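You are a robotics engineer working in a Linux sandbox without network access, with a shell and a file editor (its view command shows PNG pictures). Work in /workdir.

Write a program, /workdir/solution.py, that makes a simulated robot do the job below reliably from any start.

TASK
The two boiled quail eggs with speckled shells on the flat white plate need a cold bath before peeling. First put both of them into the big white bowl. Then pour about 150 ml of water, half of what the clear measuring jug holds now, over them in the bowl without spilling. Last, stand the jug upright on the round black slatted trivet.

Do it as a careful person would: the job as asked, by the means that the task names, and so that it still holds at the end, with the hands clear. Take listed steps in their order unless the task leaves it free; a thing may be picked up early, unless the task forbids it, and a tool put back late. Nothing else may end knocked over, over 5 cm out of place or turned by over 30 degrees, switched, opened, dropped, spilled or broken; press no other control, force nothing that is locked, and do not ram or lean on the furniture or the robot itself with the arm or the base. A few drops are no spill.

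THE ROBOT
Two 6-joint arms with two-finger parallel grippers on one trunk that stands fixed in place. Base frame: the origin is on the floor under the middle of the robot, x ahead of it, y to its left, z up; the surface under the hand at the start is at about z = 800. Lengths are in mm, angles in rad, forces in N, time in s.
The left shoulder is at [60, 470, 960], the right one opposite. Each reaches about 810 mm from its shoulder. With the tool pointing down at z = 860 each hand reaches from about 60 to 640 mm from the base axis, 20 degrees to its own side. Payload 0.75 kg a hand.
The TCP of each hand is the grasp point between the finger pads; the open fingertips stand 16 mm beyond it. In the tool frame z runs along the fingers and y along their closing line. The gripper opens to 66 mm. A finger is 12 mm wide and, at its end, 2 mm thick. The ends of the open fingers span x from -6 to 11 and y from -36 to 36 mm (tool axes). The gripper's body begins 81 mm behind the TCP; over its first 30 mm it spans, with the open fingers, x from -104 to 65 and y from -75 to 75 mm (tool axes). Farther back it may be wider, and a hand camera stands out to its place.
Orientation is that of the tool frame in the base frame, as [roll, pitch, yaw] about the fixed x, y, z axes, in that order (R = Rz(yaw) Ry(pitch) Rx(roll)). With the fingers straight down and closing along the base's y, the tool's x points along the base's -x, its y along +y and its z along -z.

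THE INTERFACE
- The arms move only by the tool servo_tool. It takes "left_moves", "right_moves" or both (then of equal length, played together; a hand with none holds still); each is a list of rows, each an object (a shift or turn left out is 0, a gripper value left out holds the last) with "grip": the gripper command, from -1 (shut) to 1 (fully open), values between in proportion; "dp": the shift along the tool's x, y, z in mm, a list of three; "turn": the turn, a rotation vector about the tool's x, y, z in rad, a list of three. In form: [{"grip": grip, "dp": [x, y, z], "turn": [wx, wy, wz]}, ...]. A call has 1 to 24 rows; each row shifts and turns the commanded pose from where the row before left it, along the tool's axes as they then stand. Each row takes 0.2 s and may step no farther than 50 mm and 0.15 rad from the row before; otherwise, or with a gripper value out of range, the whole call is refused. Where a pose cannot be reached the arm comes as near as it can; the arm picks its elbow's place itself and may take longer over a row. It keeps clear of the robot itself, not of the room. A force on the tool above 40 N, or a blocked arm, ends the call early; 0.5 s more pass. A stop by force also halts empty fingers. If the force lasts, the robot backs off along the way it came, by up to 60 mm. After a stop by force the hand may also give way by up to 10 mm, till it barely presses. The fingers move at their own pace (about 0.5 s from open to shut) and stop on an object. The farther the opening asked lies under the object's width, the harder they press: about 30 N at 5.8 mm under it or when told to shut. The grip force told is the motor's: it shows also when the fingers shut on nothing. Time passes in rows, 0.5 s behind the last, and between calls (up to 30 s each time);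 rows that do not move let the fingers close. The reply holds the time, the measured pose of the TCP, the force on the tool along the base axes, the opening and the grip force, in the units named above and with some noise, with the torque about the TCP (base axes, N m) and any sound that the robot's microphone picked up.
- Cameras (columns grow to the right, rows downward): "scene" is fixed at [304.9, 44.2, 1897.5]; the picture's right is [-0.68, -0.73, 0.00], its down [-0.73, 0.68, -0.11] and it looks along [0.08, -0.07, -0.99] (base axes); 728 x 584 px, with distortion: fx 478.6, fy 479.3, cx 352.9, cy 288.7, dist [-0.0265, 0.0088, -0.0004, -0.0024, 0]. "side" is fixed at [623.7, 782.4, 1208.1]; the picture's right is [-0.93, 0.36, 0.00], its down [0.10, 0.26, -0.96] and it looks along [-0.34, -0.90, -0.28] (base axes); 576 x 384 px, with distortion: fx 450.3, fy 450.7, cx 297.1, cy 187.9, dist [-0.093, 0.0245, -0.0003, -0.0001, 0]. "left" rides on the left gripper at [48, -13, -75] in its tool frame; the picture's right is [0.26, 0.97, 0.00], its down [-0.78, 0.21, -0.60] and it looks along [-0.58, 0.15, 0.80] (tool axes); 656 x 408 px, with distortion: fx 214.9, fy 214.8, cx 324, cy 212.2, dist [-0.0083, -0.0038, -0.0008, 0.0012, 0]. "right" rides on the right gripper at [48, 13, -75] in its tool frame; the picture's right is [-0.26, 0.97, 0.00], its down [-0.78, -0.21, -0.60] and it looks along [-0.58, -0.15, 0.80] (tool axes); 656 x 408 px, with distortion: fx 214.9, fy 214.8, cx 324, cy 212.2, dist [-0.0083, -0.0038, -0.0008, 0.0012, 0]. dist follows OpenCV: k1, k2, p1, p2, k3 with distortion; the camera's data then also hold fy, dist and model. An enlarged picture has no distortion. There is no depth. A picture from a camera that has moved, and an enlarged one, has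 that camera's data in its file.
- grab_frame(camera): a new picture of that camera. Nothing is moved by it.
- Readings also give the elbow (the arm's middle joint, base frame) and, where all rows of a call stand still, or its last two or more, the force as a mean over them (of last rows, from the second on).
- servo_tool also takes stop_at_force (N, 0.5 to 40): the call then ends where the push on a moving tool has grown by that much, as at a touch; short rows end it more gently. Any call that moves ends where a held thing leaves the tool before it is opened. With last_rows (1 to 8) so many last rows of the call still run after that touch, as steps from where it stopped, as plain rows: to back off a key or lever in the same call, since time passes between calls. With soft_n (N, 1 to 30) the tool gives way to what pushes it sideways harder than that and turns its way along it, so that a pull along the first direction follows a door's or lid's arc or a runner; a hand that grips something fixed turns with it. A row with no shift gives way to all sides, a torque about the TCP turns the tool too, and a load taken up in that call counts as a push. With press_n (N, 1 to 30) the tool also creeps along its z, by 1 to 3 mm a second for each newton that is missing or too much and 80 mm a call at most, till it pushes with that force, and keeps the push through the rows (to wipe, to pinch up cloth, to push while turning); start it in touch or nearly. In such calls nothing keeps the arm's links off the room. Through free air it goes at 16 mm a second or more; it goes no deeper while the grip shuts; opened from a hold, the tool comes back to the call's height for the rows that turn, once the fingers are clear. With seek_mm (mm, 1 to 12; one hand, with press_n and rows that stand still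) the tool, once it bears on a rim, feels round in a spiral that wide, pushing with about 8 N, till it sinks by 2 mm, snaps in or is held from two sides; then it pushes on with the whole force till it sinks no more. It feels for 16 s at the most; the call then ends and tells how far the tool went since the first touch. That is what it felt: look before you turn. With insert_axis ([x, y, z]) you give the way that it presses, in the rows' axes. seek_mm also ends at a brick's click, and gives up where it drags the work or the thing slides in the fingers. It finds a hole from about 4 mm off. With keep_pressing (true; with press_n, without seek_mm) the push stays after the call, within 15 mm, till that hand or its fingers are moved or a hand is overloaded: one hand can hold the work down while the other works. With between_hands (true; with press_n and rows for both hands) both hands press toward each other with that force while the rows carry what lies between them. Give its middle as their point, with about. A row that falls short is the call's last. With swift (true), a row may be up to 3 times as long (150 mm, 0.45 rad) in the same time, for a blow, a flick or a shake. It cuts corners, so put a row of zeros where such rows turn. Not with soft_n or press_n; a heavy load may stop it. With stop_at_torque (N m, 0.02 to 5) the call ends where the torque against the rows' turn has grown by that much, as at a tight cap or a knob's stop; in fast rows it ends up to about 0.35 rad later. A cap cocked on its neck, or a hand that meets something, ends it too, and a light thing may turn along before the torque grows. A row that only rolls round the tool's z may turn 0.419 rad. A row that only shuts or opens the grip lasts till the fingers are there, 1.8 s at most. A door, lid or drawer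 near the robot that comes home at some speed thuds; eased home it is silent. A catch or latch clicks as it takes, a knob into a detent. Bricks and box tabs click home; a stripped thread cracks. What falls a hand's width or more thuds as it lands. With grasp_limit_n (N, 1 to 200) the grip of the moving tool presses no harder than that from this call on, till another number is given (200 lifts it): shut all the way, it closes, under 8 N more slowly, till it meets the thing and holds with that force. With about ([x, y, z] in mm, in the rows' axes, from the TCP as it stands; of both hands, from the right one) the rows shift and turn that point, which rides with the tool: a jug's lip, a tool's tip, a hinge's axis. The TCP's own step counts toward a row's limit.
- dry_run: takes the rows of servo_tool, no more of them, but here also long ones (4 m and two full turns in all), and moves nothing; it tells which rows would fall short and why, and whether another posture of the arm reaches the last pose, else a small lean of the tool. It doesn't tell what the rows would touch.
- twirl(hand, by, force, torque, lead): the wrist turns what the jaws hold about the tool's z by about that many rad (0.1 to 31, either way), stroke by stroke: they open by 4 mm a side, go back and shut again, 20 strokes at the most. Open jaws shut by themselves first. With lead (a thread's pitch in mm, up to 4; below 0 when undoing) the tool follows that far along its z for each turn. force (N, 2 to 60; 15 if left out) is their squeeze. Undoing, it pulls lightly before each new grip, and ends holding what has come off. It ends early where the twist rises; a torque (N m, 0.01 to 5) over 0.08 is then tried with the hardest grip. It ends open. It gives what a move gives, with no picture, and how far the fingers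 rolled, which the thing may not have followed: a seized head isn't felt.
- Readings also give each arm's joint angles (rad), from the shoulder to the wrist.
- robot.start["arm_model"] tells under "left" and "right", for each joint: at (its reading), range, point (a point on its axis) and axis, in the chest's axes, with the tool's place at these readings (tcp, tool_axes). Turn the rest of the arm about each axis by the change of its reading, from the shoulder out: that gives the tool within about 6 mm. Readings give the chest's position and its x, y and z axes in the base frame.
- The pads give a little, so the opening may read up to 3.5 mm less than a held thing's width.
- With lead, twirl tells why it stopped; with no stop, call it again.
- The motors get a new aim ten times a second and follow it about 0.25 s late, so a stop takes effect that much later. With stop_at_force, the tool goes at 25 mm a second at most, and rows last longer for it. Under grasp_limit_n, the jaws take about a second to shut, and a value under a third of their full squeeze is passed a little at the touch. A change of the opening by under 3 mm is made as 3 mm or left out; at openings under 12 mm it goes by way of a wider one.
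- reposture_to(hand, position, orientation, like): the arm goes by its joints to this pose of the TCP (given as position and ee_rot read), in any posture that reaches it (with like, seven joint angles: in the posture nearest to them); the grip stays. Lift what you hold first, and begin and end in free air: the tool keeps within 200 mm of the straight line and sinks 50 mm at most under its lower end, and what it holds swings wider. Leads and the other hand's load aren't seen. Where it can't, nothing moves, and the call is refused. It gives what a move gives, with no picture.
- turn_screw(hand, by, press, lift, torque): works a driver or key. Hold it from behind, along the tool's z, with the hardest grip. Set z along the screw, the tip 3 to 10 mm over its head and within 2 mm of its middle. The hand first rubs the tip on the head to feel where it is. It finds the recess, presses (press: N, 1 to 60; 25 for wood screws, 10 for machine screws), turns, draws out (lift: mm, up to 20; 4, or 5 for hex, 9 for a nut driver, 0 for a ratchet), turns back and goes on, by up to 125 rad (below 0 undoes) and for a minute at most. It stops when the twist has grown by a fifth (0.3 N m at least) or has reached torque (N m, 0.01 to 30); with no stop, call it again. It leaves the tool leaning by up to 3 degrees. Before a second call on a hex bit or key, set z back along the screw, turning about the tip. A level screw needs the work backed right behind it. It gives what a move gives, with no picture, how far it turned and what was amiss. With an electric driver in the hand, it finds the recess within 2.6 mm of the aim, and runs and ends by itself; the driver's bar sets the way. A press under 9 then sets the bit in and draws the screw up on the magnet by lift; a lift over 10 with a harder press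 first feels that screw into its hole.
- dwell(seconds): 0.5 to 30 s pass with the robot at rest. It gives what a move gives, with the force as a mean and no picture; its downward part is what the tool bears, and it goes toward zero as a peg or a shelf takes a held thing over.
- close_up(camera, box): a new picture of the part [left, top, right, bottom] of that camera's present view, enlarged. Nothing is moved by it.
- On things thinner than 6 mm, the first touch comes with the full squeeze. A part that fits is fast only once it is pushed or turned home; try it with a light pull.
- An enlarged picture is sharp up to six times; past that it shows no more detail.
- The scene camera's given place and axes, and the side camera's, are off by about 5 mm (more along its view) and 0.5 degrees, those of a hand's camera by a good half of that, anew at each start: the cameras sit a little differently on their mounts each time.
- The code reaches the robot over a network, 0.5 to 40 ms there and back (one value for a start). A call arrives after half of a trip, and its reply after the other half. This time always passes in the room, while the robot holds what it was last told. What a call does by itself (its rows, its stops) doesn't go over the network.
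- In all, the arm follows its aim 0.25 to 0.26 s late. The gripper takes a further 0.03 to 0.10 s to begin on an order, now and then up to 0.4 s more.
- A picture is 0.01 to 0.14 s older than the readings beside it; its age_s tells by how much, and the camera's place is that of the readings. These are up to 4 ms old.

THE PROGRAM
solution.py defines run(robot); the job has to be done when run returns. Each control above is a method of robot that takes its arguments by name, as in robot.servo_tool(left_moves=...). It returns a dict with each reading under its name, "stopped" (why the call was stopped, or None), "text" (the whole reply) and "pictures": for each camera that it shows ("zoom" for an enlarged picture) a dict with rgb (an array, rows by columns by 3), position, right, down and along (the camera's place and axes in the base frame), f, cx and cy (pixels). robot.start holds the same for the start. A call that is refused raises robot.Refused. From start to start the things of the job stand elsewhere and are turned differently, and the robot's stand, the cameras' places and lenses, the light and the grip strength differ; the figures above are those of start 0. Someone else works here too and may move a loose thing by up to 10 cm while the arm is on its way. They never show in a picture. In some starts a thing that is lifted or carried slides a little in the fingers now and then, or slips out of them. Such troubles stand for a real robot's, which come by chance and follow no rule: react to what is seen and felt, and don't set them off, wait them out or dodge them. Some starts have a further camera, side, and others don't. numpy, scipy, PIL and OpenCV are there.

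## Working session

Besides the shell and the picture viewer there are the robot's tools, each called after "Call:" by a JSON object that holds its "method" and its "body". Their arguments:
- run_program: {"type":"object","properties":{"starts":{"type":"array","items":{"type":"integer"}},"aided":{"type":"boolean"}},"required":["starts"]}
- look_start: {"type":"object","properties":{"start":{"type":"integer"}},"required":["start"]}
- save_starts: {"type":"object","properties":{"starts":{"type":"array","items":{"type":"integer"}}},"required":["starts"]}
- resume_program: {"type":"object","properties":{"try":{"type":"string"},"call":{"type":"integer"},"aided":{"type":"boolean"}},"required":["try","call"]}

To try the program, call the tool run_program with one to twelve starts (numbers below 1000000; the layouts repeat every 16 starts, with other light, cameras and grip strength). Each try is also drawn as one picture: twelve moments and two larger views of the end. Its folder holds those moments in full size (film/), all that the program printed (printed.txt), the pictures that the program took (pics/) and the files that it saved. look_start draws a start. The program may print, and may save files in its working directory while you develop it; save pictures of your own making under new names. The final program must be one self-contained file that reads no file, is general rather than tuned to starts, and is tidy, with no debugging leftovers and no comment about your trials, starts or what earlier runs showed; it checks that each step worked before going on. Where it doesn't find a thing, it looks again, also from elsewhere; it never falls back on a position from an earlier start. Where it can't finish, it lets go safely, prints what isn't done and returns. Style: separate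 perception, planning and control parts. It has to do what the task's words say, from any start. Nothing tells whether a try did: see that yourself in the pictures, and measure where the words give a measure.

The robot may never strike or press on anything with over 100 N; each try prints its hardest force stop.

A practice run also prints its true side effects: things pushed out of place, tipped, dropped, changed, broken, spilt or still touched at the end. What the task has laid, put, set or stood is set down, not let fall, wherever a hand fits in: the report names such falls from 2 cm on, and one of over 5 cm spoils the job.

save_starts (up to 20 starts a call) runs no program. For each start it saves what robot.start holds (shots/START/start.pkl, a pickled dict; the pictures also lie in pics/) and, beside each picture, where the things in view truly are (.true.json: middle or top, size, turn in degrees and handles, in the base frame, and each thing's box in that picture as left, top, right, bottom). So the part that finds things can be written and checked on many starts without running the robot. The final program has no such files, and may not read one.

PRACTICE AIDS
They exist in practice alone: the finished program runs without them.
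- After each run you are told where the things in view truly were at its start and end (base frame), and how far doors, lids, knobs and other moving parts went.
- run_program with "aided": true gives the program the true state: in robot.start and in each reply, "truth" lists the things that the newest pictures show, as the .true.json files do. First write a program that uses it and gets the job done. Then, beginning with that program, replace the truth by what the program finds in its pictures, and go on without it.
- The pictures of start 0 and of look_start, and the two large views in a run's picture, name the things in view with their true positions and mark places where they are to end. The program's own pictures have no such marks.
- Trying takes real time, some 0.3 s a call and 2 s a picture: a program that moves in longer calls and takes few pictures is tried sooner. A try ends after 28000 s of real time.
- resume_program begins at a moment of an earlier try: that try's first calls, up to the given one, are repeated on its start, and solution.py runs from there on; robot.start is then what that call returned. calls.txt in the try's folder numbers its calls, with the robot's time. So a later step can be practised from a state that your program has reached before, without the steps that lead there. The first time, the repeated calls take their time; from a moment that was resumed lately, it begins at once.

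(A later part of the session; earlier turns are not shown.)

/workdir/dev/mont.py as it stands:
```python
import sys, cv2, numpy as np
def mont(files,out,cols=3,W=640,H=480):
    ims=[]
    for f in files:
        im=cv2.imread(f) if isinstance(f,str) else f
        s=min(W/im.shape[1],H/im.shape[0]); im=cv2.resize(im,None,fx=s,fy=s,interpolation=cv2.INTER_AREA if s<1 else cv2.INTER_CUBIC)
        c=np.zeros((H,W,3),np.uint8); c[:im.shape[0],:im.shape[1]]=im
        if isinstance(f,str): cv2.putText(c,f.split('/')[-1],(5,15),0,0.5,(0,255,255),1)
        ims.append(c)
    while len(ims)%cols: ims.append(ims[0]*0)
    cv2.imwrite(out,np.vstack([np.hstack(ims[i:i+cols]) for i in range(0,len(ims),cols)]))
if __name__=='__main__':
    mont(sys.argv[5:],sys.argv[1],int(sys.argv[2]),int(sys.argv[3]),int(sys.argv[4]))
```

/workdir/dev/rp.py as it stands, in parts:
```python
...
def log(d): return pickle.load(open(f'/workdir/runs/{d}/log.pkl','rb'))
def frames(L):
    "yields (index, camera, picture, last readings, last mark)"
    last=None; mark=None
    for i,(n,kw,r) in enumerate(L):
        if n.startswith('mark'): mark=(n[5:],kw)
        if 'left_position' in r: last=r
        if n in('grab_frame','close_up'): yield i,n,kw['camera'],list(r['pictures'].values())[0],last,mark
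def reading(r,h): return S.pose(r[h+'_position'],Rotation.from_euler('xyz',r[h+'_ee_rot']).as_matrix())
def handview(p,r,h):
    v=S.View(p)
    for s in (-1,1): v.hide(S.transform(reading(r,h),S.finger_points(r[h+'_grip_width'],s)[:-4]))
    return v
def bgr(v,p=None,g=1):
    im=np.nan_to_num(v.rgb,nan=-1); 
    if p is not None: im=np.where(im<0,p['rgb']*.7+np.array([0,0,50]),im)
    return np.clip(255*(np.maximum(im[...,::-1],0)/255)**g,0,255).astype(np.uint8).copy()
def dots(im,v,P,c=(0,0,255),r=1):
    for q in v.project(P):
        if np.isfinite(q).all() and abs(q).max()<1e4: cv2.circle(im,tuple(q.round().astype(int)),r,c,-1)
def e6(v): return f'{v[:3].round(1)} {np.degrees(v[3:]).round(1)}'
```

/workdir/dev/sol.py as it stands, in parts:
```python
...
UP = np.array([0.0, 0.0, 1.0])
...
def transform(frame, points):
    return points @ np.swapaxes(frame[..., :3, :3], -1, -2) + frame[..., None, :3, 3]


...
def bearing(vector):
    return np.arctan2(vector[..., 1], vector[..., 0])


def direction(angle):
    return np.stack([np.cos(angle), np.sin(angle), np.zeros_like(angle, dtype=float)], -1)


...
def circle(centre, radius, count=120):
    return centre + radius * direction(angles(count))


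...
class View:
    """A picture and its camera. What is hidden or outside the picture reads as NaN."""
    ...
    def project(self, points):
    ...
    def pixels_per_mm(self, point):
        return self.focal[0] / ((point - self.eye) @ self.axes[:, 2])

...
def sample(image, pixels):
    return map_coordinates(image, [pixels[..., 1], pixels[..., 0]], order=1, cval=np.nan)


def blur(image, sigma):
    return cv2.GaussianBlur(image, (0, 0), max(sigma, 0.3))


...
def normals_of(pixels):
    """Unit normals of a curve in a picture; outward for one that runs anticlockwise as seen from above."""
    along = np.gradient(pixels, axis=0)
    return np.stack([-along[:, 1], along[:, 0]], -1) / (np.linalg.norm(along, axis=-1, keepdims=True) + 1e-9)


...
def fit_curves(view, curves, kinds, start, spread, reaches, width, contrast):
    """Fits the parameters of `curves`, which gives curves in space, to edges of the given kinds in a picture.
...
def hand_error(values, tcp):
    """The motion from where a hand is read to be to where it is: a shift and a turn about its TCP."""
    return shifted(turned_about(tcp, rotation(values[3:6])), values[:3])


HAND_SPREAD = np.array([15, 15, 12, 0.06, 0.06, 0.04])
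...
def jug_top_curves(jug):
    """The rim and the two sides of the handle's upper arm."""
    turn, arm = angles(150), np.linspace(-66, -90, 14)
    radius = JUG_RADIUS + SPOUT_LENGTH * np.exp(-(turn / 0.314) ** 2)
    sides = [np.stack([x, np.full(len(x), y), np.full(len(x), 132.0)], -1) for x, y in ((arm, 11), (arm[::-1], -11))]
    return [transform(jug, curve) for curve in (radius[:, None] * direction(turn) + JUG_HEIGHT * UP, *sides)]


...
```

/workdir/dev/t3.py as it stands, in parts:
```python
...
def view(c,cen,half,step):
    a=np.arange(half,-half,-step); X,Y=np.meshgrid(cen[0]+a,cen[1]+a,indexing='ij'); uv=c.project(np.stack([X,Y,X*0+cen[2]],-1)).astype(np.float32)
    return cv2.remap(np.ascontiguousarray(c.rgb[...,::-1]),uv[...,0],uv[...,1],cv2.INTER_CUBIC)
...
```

View /workdir/dev/m.png

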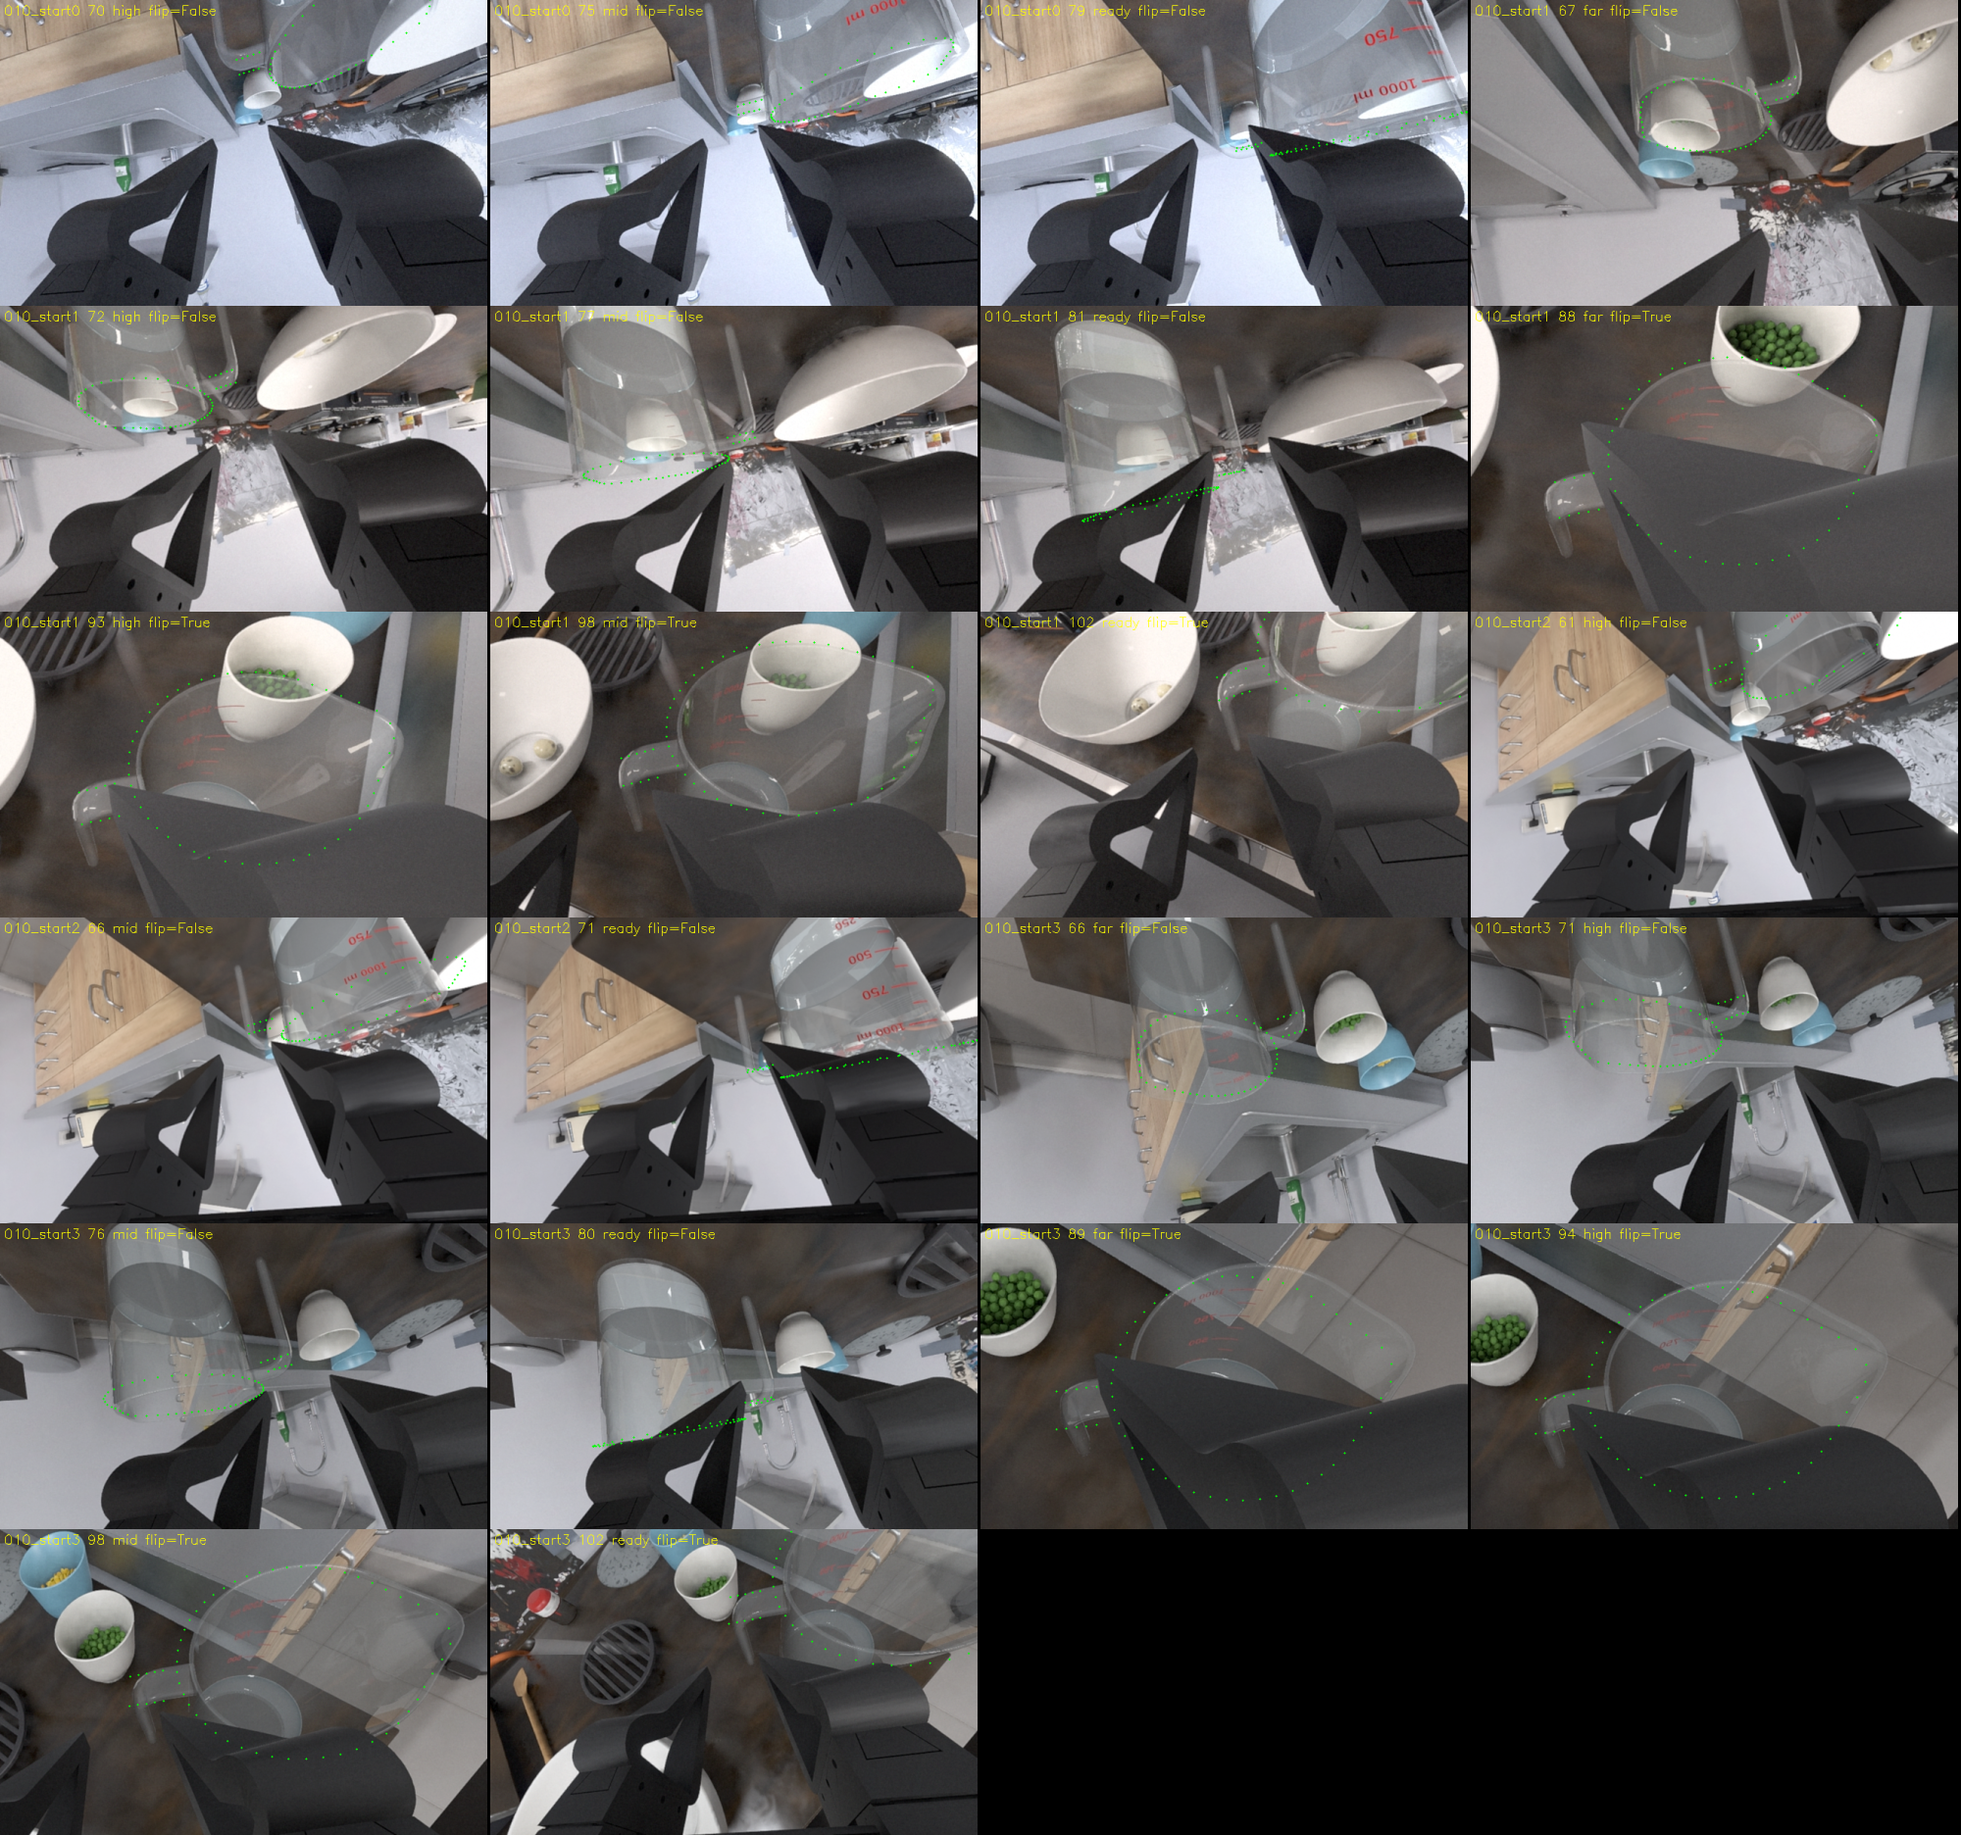

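```bash
cd /workdir/dev; cat > j1.py <<'EOF'
from rp import *
import sys
from sol import *
from scipy.optimize import least_squares
def cone_outline(eye, low, high, count):
    "(radius, height) of both ends; anticlockwise as seen from the eye: left side, near foot, right side"
    (r0,h0),(r1,h1)=low,high
    half=np.arccos(np.clip((r0+(r1-r0)*(eye[2]-h0)/(h1-h0))/np.hypot(*eye[:2]),-1,1))
    t=np.linspace(0,1,count)[:,None]
    side=lambda a:(r0+t*(r1-r0))*direction(a)+(h0+t*(h1-h0))*UP
    a=bearing(eye)
    return side(a-half)[::-1], r0*direction(a+np.linspace(-half,half,2*count))+h0*UP, side(a+half)
G0=dict(barr=95,bars=0,bare=35,barw=11,bart=5,wb=47.5,wh=5,ws=.07,ob=49.5,level=43)
def model(eye,g):
    wl,wf,wr=cone_outline(eye,(g['wb'],g['wh']),(g['wb']+g['ws']*(g['level']-g['wh']),g['level']),14)
    ol,of,orr=cone_outline(eye,(g['ob']+(58-g['ob'])*(g['level']+8)/144,g['level']+8),(g['ob']+(58-g['ob'])*125/144,125),16)
    st=np.array([g['bart'],g['barw'],1]); mid=np.array([-g['barr'],0,0])
    bl,bf,br=cone_outline((eye-mid)/st,(1,g['bare']+8),(1,110),24)
    sl=lambda p:p+np.outer(p[:,2]-88,[-g['bars'],0,0])
    a=bearing(eye); rs=g['wb']+g['ws']*(g['level']-g['wh'])
    surf=rs*direction(a+np.linspace(1.2,-1.2,28))+g['level']*UP
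    far=rs*direction(a+np.pi+np.linspace(-1.4,1.4,24))+g['level']*UP
    e=direction(bearing(eye-mid)+np.pi/2)
    t=np.linspace(-1,1,7)[:,None]
    end=sl(mid+np.sin(t)*e*4+(g['bare']+4-4*np.cos(t))*UP)
    top=jug_top_curves(np.eye(4))
    return [sl(bl*st+mid),sl(br*st+mid),end,wl,wf,wr,surf,far,ol,orr,top[0]]
KINDS=['drop']*10+['line']
def views():
    for d in range(4):
        for i,n,c,p,r,m in frames(log(f'010_start{d}')):
            if c!='scene' and m[0]=='jug' and n=='close_up': yield d,i,p,handview(p,r,c),reading(r,c),m[1]
def coarse(view,curves,kinds,reach=27,step=3.):
    scale=view.pixels_per_mm(curves[0].mean(0))
    gy,gx=np.gradient(blur(view.tone,2.2*scale))
    pts=np.vstack([c[::2] for c,k in zip(curves,kinds) if k=='drop']); nr=np.vstack([normals_of(view.project(c))[::2] for c,k in zip(curves,kinds) if k=='drop'])
    ax=np.arange(-reach,reach+.1,step); sh=np.array(list(itertools.product(ax,ax,ax[2:-2])))
    px=view.project(pts-sh[:,None])
    sc=np.nan_to_num(np.clip(-(sample(gx,px)*nr[:,0]+sample(gy,px)*nr[:,1])*scale/.02,-.3,1)).mean(1)
    out=[]
    for _ in range(3):
        k=sc.argmax(); out.append((sc[k],sh[k])); sc[np.linalg.norm(sh-sh[k],axis=1)<10]=-1
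    return out
if __name__=='__main__':
  ims=[]
  for d,i,p,v,rd,m in views():
    if m['flip'] or m['name'] not in('ready','mid'): continue
    jug=m['world']['jug']; tcp=rd[:3,3]; keys=list(G0)
    def curves(x):
        J=np.linalg.inv(hand_error(x,tcp))@jug
        g=dict(G0); g.update(zip(keys,x[6:]))
        return [transform(J,c) for c in model(transform(np.linalg.inv(J),v.eye)[0],g)]
    c=coarse(v,curves(np.zeros(6)),KINDS)
    f=fit_curves(v,curves,KINDS,[*c[0][1],0,0,0,*G0.values()],[*HAND_SPREAD,1,.03,4,1,.5,1,1,.005,.5,6],(6,4,3,2,2),.8,.04)
    print(d,i,[(round(a,2),b) for a,b in c],e6(f.values[:6]),f.values[6:],f.matched*f.seen)
    im=bgr(View(p),g=.8); im=cv2.resize(im,None,fx=2,fy=2,interpolation=cv2.INTER_CUBIC)
    for cu in curves(f.values):
        for q in v.project(cu): cv2.circle(im,tuple((q*2+.5).round().astype(int)),1,(0,255,0),-1)
    ims.append(im[:520])
  mont(ims,'m.png',2,1000,400)
EOF
time python j1.py
```

```text
0 75 [(np.float64(0.45), array([18.,  3., -6.])), (np.float64(0.42), array([ 24.,   3., -15.])), (np.float64(0.4), array([ 6.,  3., -3.]))] [15.9 10.2 -6.7] [-3.4 -4.7 -3.3] [95.44  0.02 39.   10.13  3.69 48.97  4.89  0.07 49.4  55.55] [0.96 0.54 0.86 0.   0.   0.14 0.   0.17 0.   0.56 0.17]
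0 79 [(np.float64(0.52), array([ 6.,  3., -3.])), (np.float64(0.48), array([18.,  3., -9.])), (np.float64(0.44), array([ 6.,  3., 12.]))] [12.6 -1.1 -4. ] [ 0.  -1.8  4.4] [97.86  0.04 29.56 11.08  4.94 48.91  4.89  0.07 48.74 44.41] [0.71 0.67 0.86 0.   0.14 0.86 0.29 0.71 0.56 0.19 0.04]
1 77 [(np.float64(0.75), array([-6.,  6.,  6.])), (np.float64(0.69), array([ 0.,  6., -3.])), (np.float64(0.62), array([-15.,   3.,  12.]))] [-8.1  7.4  3.3] [-1.8 -0.9  1.5] [96.87  0.05 30.02 10.88  4.62 48.17  5.45  0.07 48.88 47.6 ] [0.83 0.96 0.71 0.79 0.18 0.64 0.61 0.38 0.38 0.31 0.15]
1 81 [(np.float64(0.8), array([-6.,  6.,  3.])), (np.float64(0.73), array([-15.,   6.,   9.])), (np.float64(0.67), array([ 3.,  6., -3.]))] [-14.3   5.6   1.8] [-0.9 -2.4  1.6] [98.09  0.05 29.69 10.92  4.75 48.98  4.93  0.07 48.13 45.49] [0.88 0.75 1.   0.93 1.   0.93 0.86 0.79 0.19 0.75 0.  ]
2 66 [(np.float64(0.6), array([-21.,  -3.,  -9.])), (np.float64(0.53), array([-12.,  -3., -15.])), (np.float64(0.49), array([-27.,  -3.,   0.]))] [-20.2  -2.5  -9.1] [ 1.3  1.8 -0.8] [96.51  0.04 30.39 10.96  4.08 47.81  4.41  0.07 49.04 43.2 ] [0.75 1.   0.86 0.   0.07 0.43 0.25 0.29 0.31 0.12 0.3 ]
2 71 [(np.float64(0.57), array([-18.,  -3., -12.])), (np.float64(0.53), array([-27.,  -6.,  -3.])), (np.float64(0.42), array([ -9.,  -9., -12.]))] [-13.9  -7.4 -12.4] [2.9 1.2 1.1] [93.82  0.04 30.49 11.    4.75 46.83  5.4   0.07 49.16 44.05] [0.83 0.58 0.71 0.36 0.43 1.   0.64 0.62 0.88 0.   0.  ]
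3 76 [(np.float64(0.76), array([ 0., 18.,  3.])), (np.float64(0.71), array([-6., 27., 12.])), (np.float64(0.69), array([ 0., 12., -6.]))] [ 0.7  9.2 -1.2] [ 0.8 -1.8 -1.8] [93.06  0.04 29.91 11.02  5.14 47.11  5.11  0.07 49.79 45.05] [0.62 0.88 0.57 0.93 0.64 0.93 0.93 0.38 0.69 0.44 0.31]
3 80 [(np.float64(0.72), array([-3., 18.,  3.])), (np.float64(0.66), array([-6., 27., 12.])), (np.float64(0.63), array([ 3., 12., -3.]))] [-4.1 22.8  3. ] [-1.2 -2.3 -0.4] [97.75  0.05 28.26 10.98  5.58 49.1   5.03  0.07 48.6  45.24] [0.92 0.92 0.86 1.   1.   0.86 0.79 0.58 0.19 0.5  0.  ]
real	0m6.183s
user	0m6.198s
sys	0m0.188s
```

View /workdir/dev/m.png

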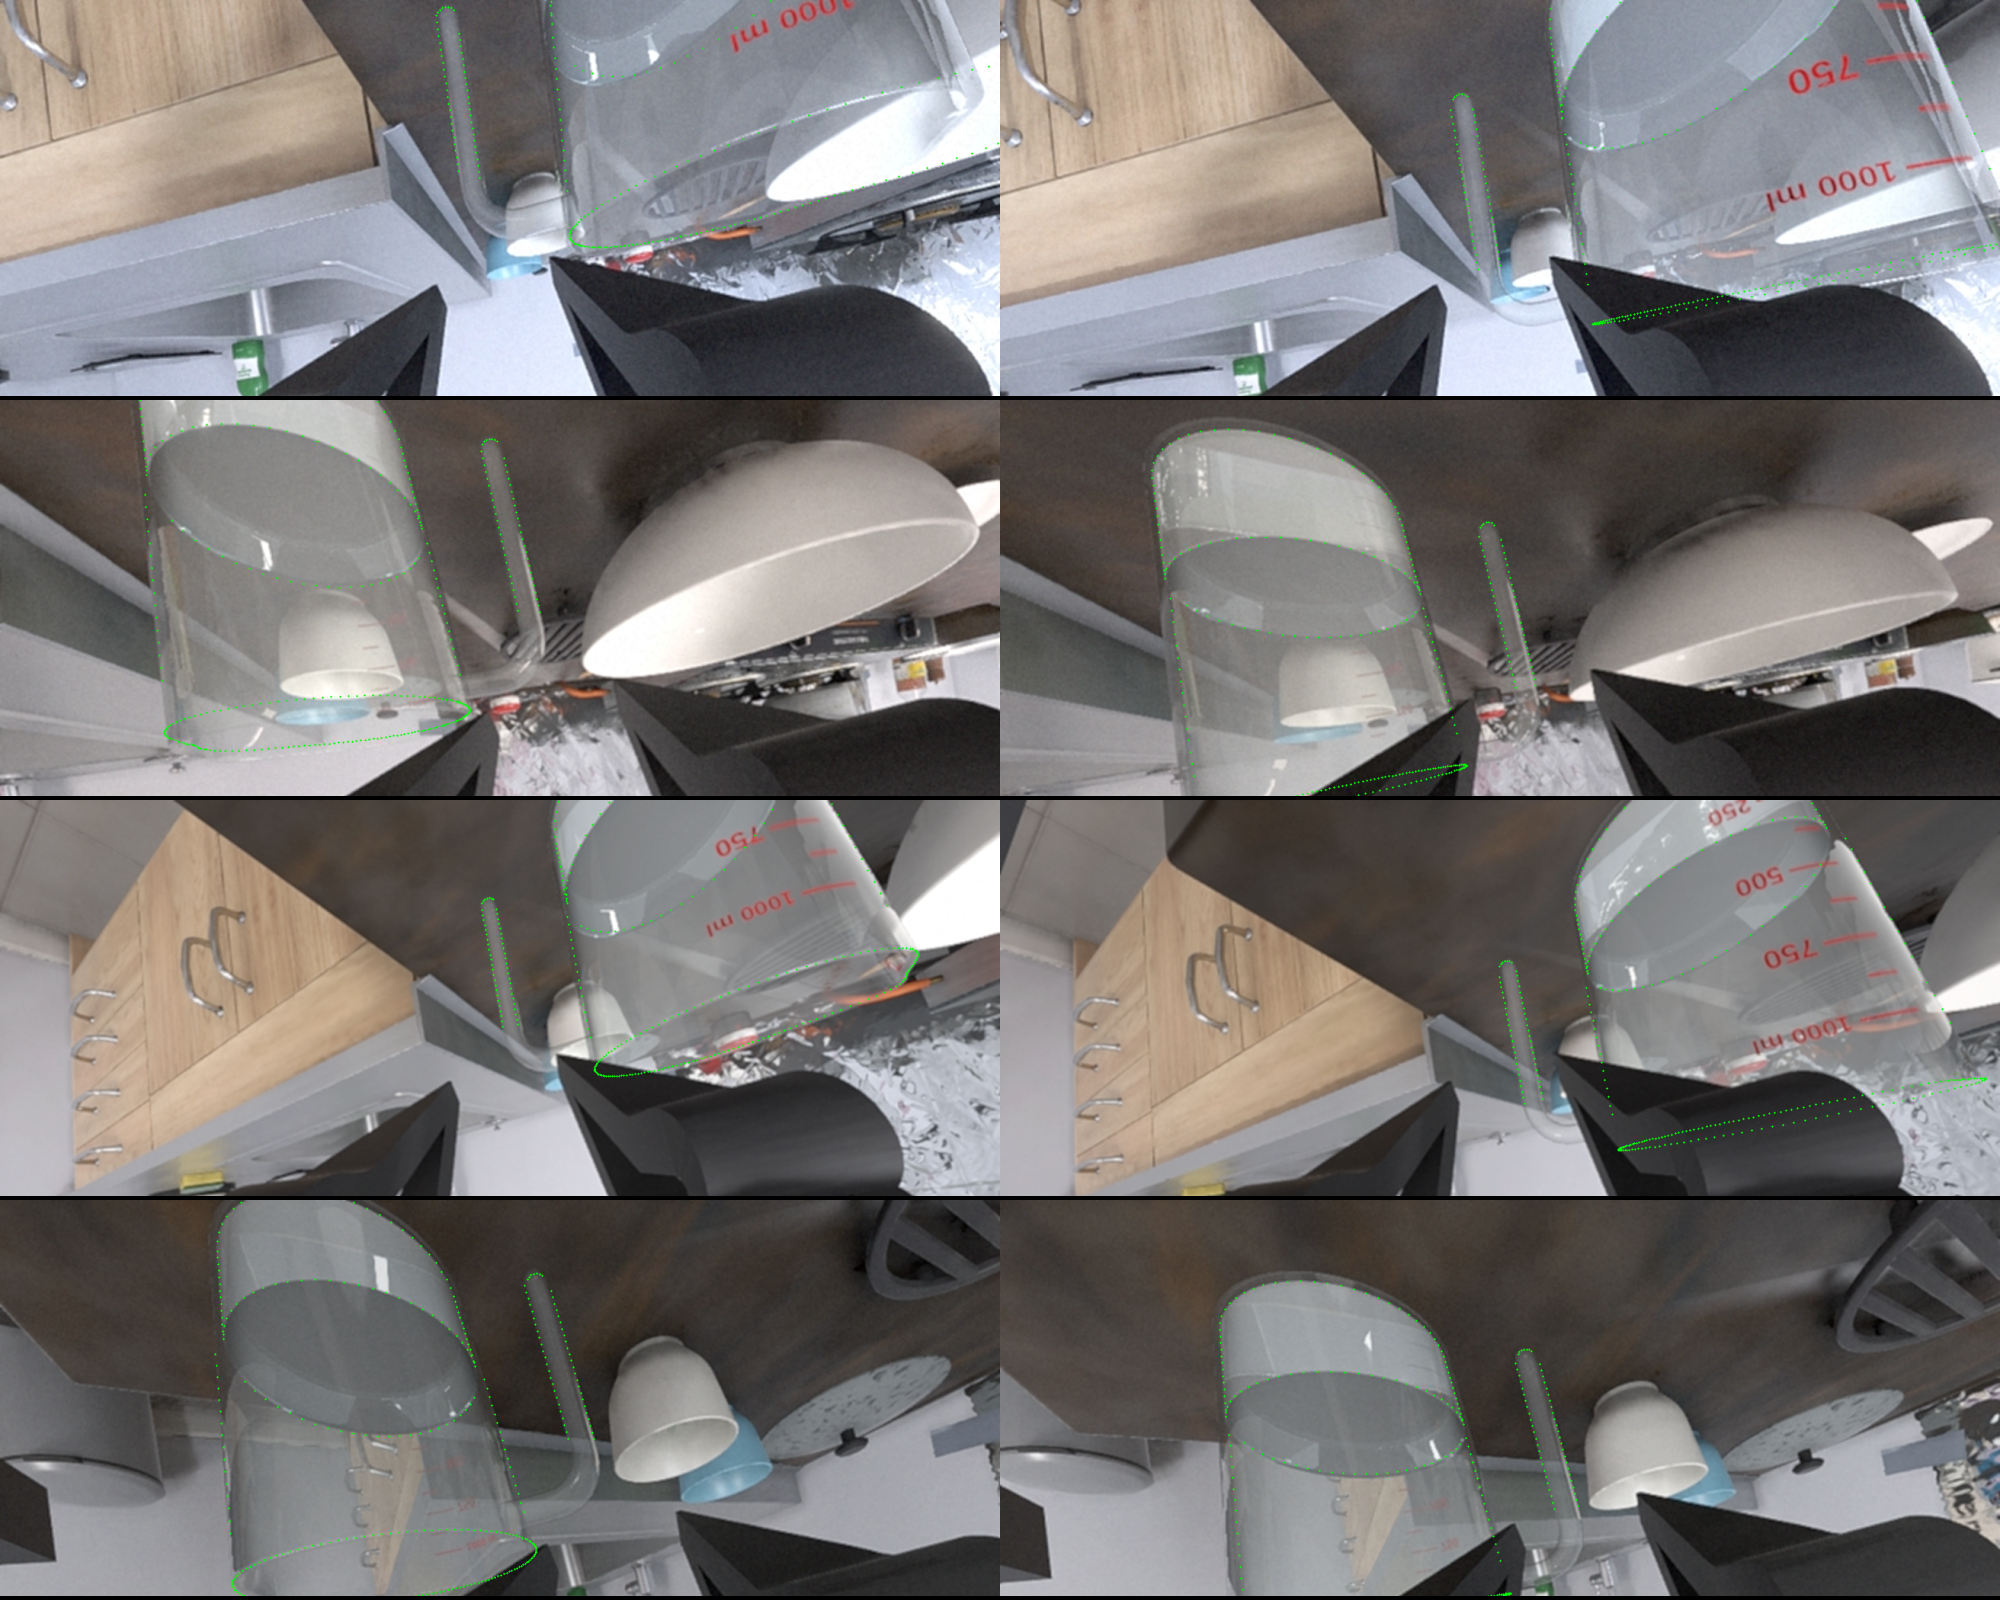

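```bash
cd /workdir/dev; cat > j2.py <<'EOF'
from j1 import *
G=dict(barr=95.5,bars=0.05,bare=30,barw=11,bart=5,wb=48,wh=5,ws=.06,ob=50,level=44)
def model2(eye,g):
    m=model(eye,g); top=jug_top_curves(np.eye(4))
    return m+[top[1],top[2]]
K2=KINDS+['drop','drop']
def coarse2(view,curves,kinds,reach=27,step=3.):
    scale=view.pixels_per_mm(curves[0].mean(0)); tone=view.tone
    gy,gx=np.gradient(blur(tone,2.0*scale))
    ridge=np.clip((blur(tone,.7*scale)-blur(tone,2*scale))/.04,0,1); ridge=blur(cv2.dilate(np.nan_to_num(ridge),np.ones((3,3))),1.*scale)
    pts=np.vstack([c[::2] for c,k in zip(curves,kinds) if k=='drop']); nr=np.vstack([normals_of(view.project(c))[::2] for c,k in zip(curves,kinds) if k=='drop'])
    rim=curves[kinds.index('line')][::2]
    ax=np.arange(-reach,reach+.1,step); sh=np.array(list(itertools.product(ax,ax,ax[2:-2])))
    px=view.project(pts-sh[:,None])
    sc=np.nan_to_num(np.clip(-(sample(gx,px)*nr[:,0]+sample(gy,px)*nr[:,1])*scale/.02,-.3,1)).sum(1)
    sc+=np.nan_to_num(sample(ridge,view.project(rim-sh[:,None]))).sum(1)
    out=[]
    for _ in range(4):
        k=sc.argmax(); out.append((sc[k],sh[k])); sc[np.linalg.norm(sh-sh[k],axis=1)<9]=-1
    return out
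ims=[]
for d,i,p,v,rd,m in views():
    jug=m['world']['jug']; tcp=rd[:3,3]
    def curves(x):
        J=np.linalg.inv(hand_error(x,tcp))@jug
        g=dict(G); g['level']=x[6]
        return [transform(J,c) for c in model2(transform(np.linalg.inv(J),v.eye)[0],g)]
    c=coarse2(v,curves(np.r_[np.zeros(6),44]),K2); n=np.array([len(q) for q in curves(np.r_[np.zeros(6),44])])
    fs=[fit_curves(v,curves,K2,[*s,0,0,0,44],[*HAND_SPREAD,5],(6,4,3,2,2),.8,.04) for _,s in c]
    sc=[(f.seen*f.matched*n).sum() for f in fs]; f=fs[np.argmax(sc)]
    print(d,i,m['name'],m['flip'],np.round(sc),e6(f.values[:6]),f.values[6:],(f.matched*f.seen*10).round().astype(int),round((f.seen*n).sum()), round(max(sc)/(f.seen*n).sum(),2))
    im=bgr(View(p),g=.8)
    for cu in curves(f.values): dots(im,v,cu[::2],(0,255,0))
    ims.append(im)
mont(ims,'m.png',4,500,312)
EOF
time python j2.py
```

```text
0 70 high False [ 89. 112.  82.  77.] [13.2  2.5 -3.3] [-0.9 -1.1  3.9] [43.1] [0 5 0 0 0 0 0 2 0 1 5 8 1] 179 0.63
0 75 mid False [95. 90. 86. 76.] [14.2  3.2 -4.7] [-1.3 -1.6  3.6] [41.7] [0 6 6 0 0 0 1 5 1 2 3 8 0] 201 0.47
0 79 ready False [ 90.  64.  71. 105.] [-3.3  8.7  3.3] [-0.  -4.5 -2.8] [57.11] [ 5  6 10  0  0  1  1  8  2  2  2  4  1] 181 0.58
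1 67 far False [169. 170. 166. 170.] [-8.7  5.5  1.5] [-1.3 -0.9  0.4] [39.98] [6 5 0 3 0 0 0 5 0 2 7 7 7] 279 0.61
1 72 high False [128. 149. 113. 131.] [-9.3  5.4  0.7] [-1.5 -1.   0.6] [41.09] [6 5 0 4 0 0 0 5 0 4 6 4 8] 275 0.54
1 77 mid False [142. 142. 109. 122.] [-7.2  6.7 -1.2] [-1.  -1.8  0.5] [44.33] [ 8  6 10  9  2  7  9  5  0  1  1  4  8] 264 0.54
1 81 ready False [130. 138.  93. 142.] [-10.    4.6  -0.3] [-0.7 -2.2  1.5] [44.46] [ 8  8 10  9 10  6  9  7  0  1  0  1  3] 204 0.7
1 88 far True [85. 77. 73. 82.] [-16.    0.2  -7. ] [ 0.8 -5.2  0.5] [44.] [10  2  7  0  0  0  0  0  0  0  3  4  4] 116 0.73
1 93 high True [97. 97. 75. 63.] [-8.4  4.1 -2.5] [-1.  -2.6  1. ] [44.] [9 1 6 0 0 0 0 0 0 0 4 2 1] 146 0.66
1 98 mid True [ 93.  75. 134.  82.] [-6.7  3.6 -0. ] [-1.1 -1.4  1.6] [44.32] [9 1 0 0 0 0 0 5 0 0 6 1 7] 219 0.61
1 102 ready True [96. 69. 75. 99.] [-7.   4.6  0.6] [-1.2 -1.5  1. ] [44.19] [6 3 4 1 0 0 0 5 2 0 3 5 7] 187 0.53
2 61 high False [163. 165. 153.  94.] [-21.4  -0.7  -7.1] [1.6 2.9 0.3] [40.28] [0 9 0 0 0 3 1 5 0 2 7 6 0] 283 0.58
2 66 mid False [95. 93. 72. 77.] [-19.6  -2.   -9.6] [ 1.5  1.9 -0.9] [44.15] [0 6 7 0 1 2 4 2 4 0 3 1 0] 193 0.49
2 71 ready False [109. 115. 105. 112.] [-16.   -8.8 -10.5] [3.1 1.7 1.2] [44.09] [ 6  6 10  4  5  9  6  6  8  1  0  0  2] 167 0.69
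3 66 far False [212. 200. 204. 200.] [-0.  14.9 -0.9] [ 0.5 -1.9 -1.8] [43.22] [ 2  7  3  7  2 10  9  3  1  0  7  3  9] 347 0.61
3 71 high False [176. 157. 179.  79.] [-2.8 14.8 -2.3] [ 0.2 -1.7  0.1] [42.02] [3 7 1 6 1 1 3 4 2 6 7 1 5] 316 0.57
3 76 mid False [176. 121. 177. 127.] [ 4.3 11.6 -1.3] [ 0.5 -1.3 -2.9] [43.7] [ 5  8  6  6  5 10  9  4  2  4  3  4  6] 273 0.65
3 80 ready False [148. 142. 146.  96.] [ 1.3 15.5 -0.3] [-0.8 -2.2 -2.6] [43.8] [ 9  9 10 10 10  6  8  6  2  1  0  1  4] 206 0.72
3 89 far True [65. 43. 37. 75.] [-5.3 12.3  6.1] [ 0.2 -4.  -1.6] [44.] [8 4 3 0 0 0 0 0 0 0 3 0 2] 114 0.66
3 94 high True [58. 80. 39. 38.] [3.2 9.2 8. ] [ 0.9 -1.4 -1.2] [44.] [6 2 4 0 0 0 0 0 0 0 4 1 0] 121 0.66
3 98 mid True [126. 121. 112.  51.] [-0.1 10.7  5.8] [ 0.1 -2.   0.5] [47.01] [6 1 0 0 0 0 0 5 1 0 5 8 3] 187 0.67
3 102 ready True [83. 83. 95. 45.] [-4.8 14.8 10.7] [ 0.3 -1.4  1.6] [44.13] [3 7 3 0 0 0 0 5 4 0 2 7 2] 162 0.59
real	0m37.880s
user	0m37.520s
sys	0m0.540s
```

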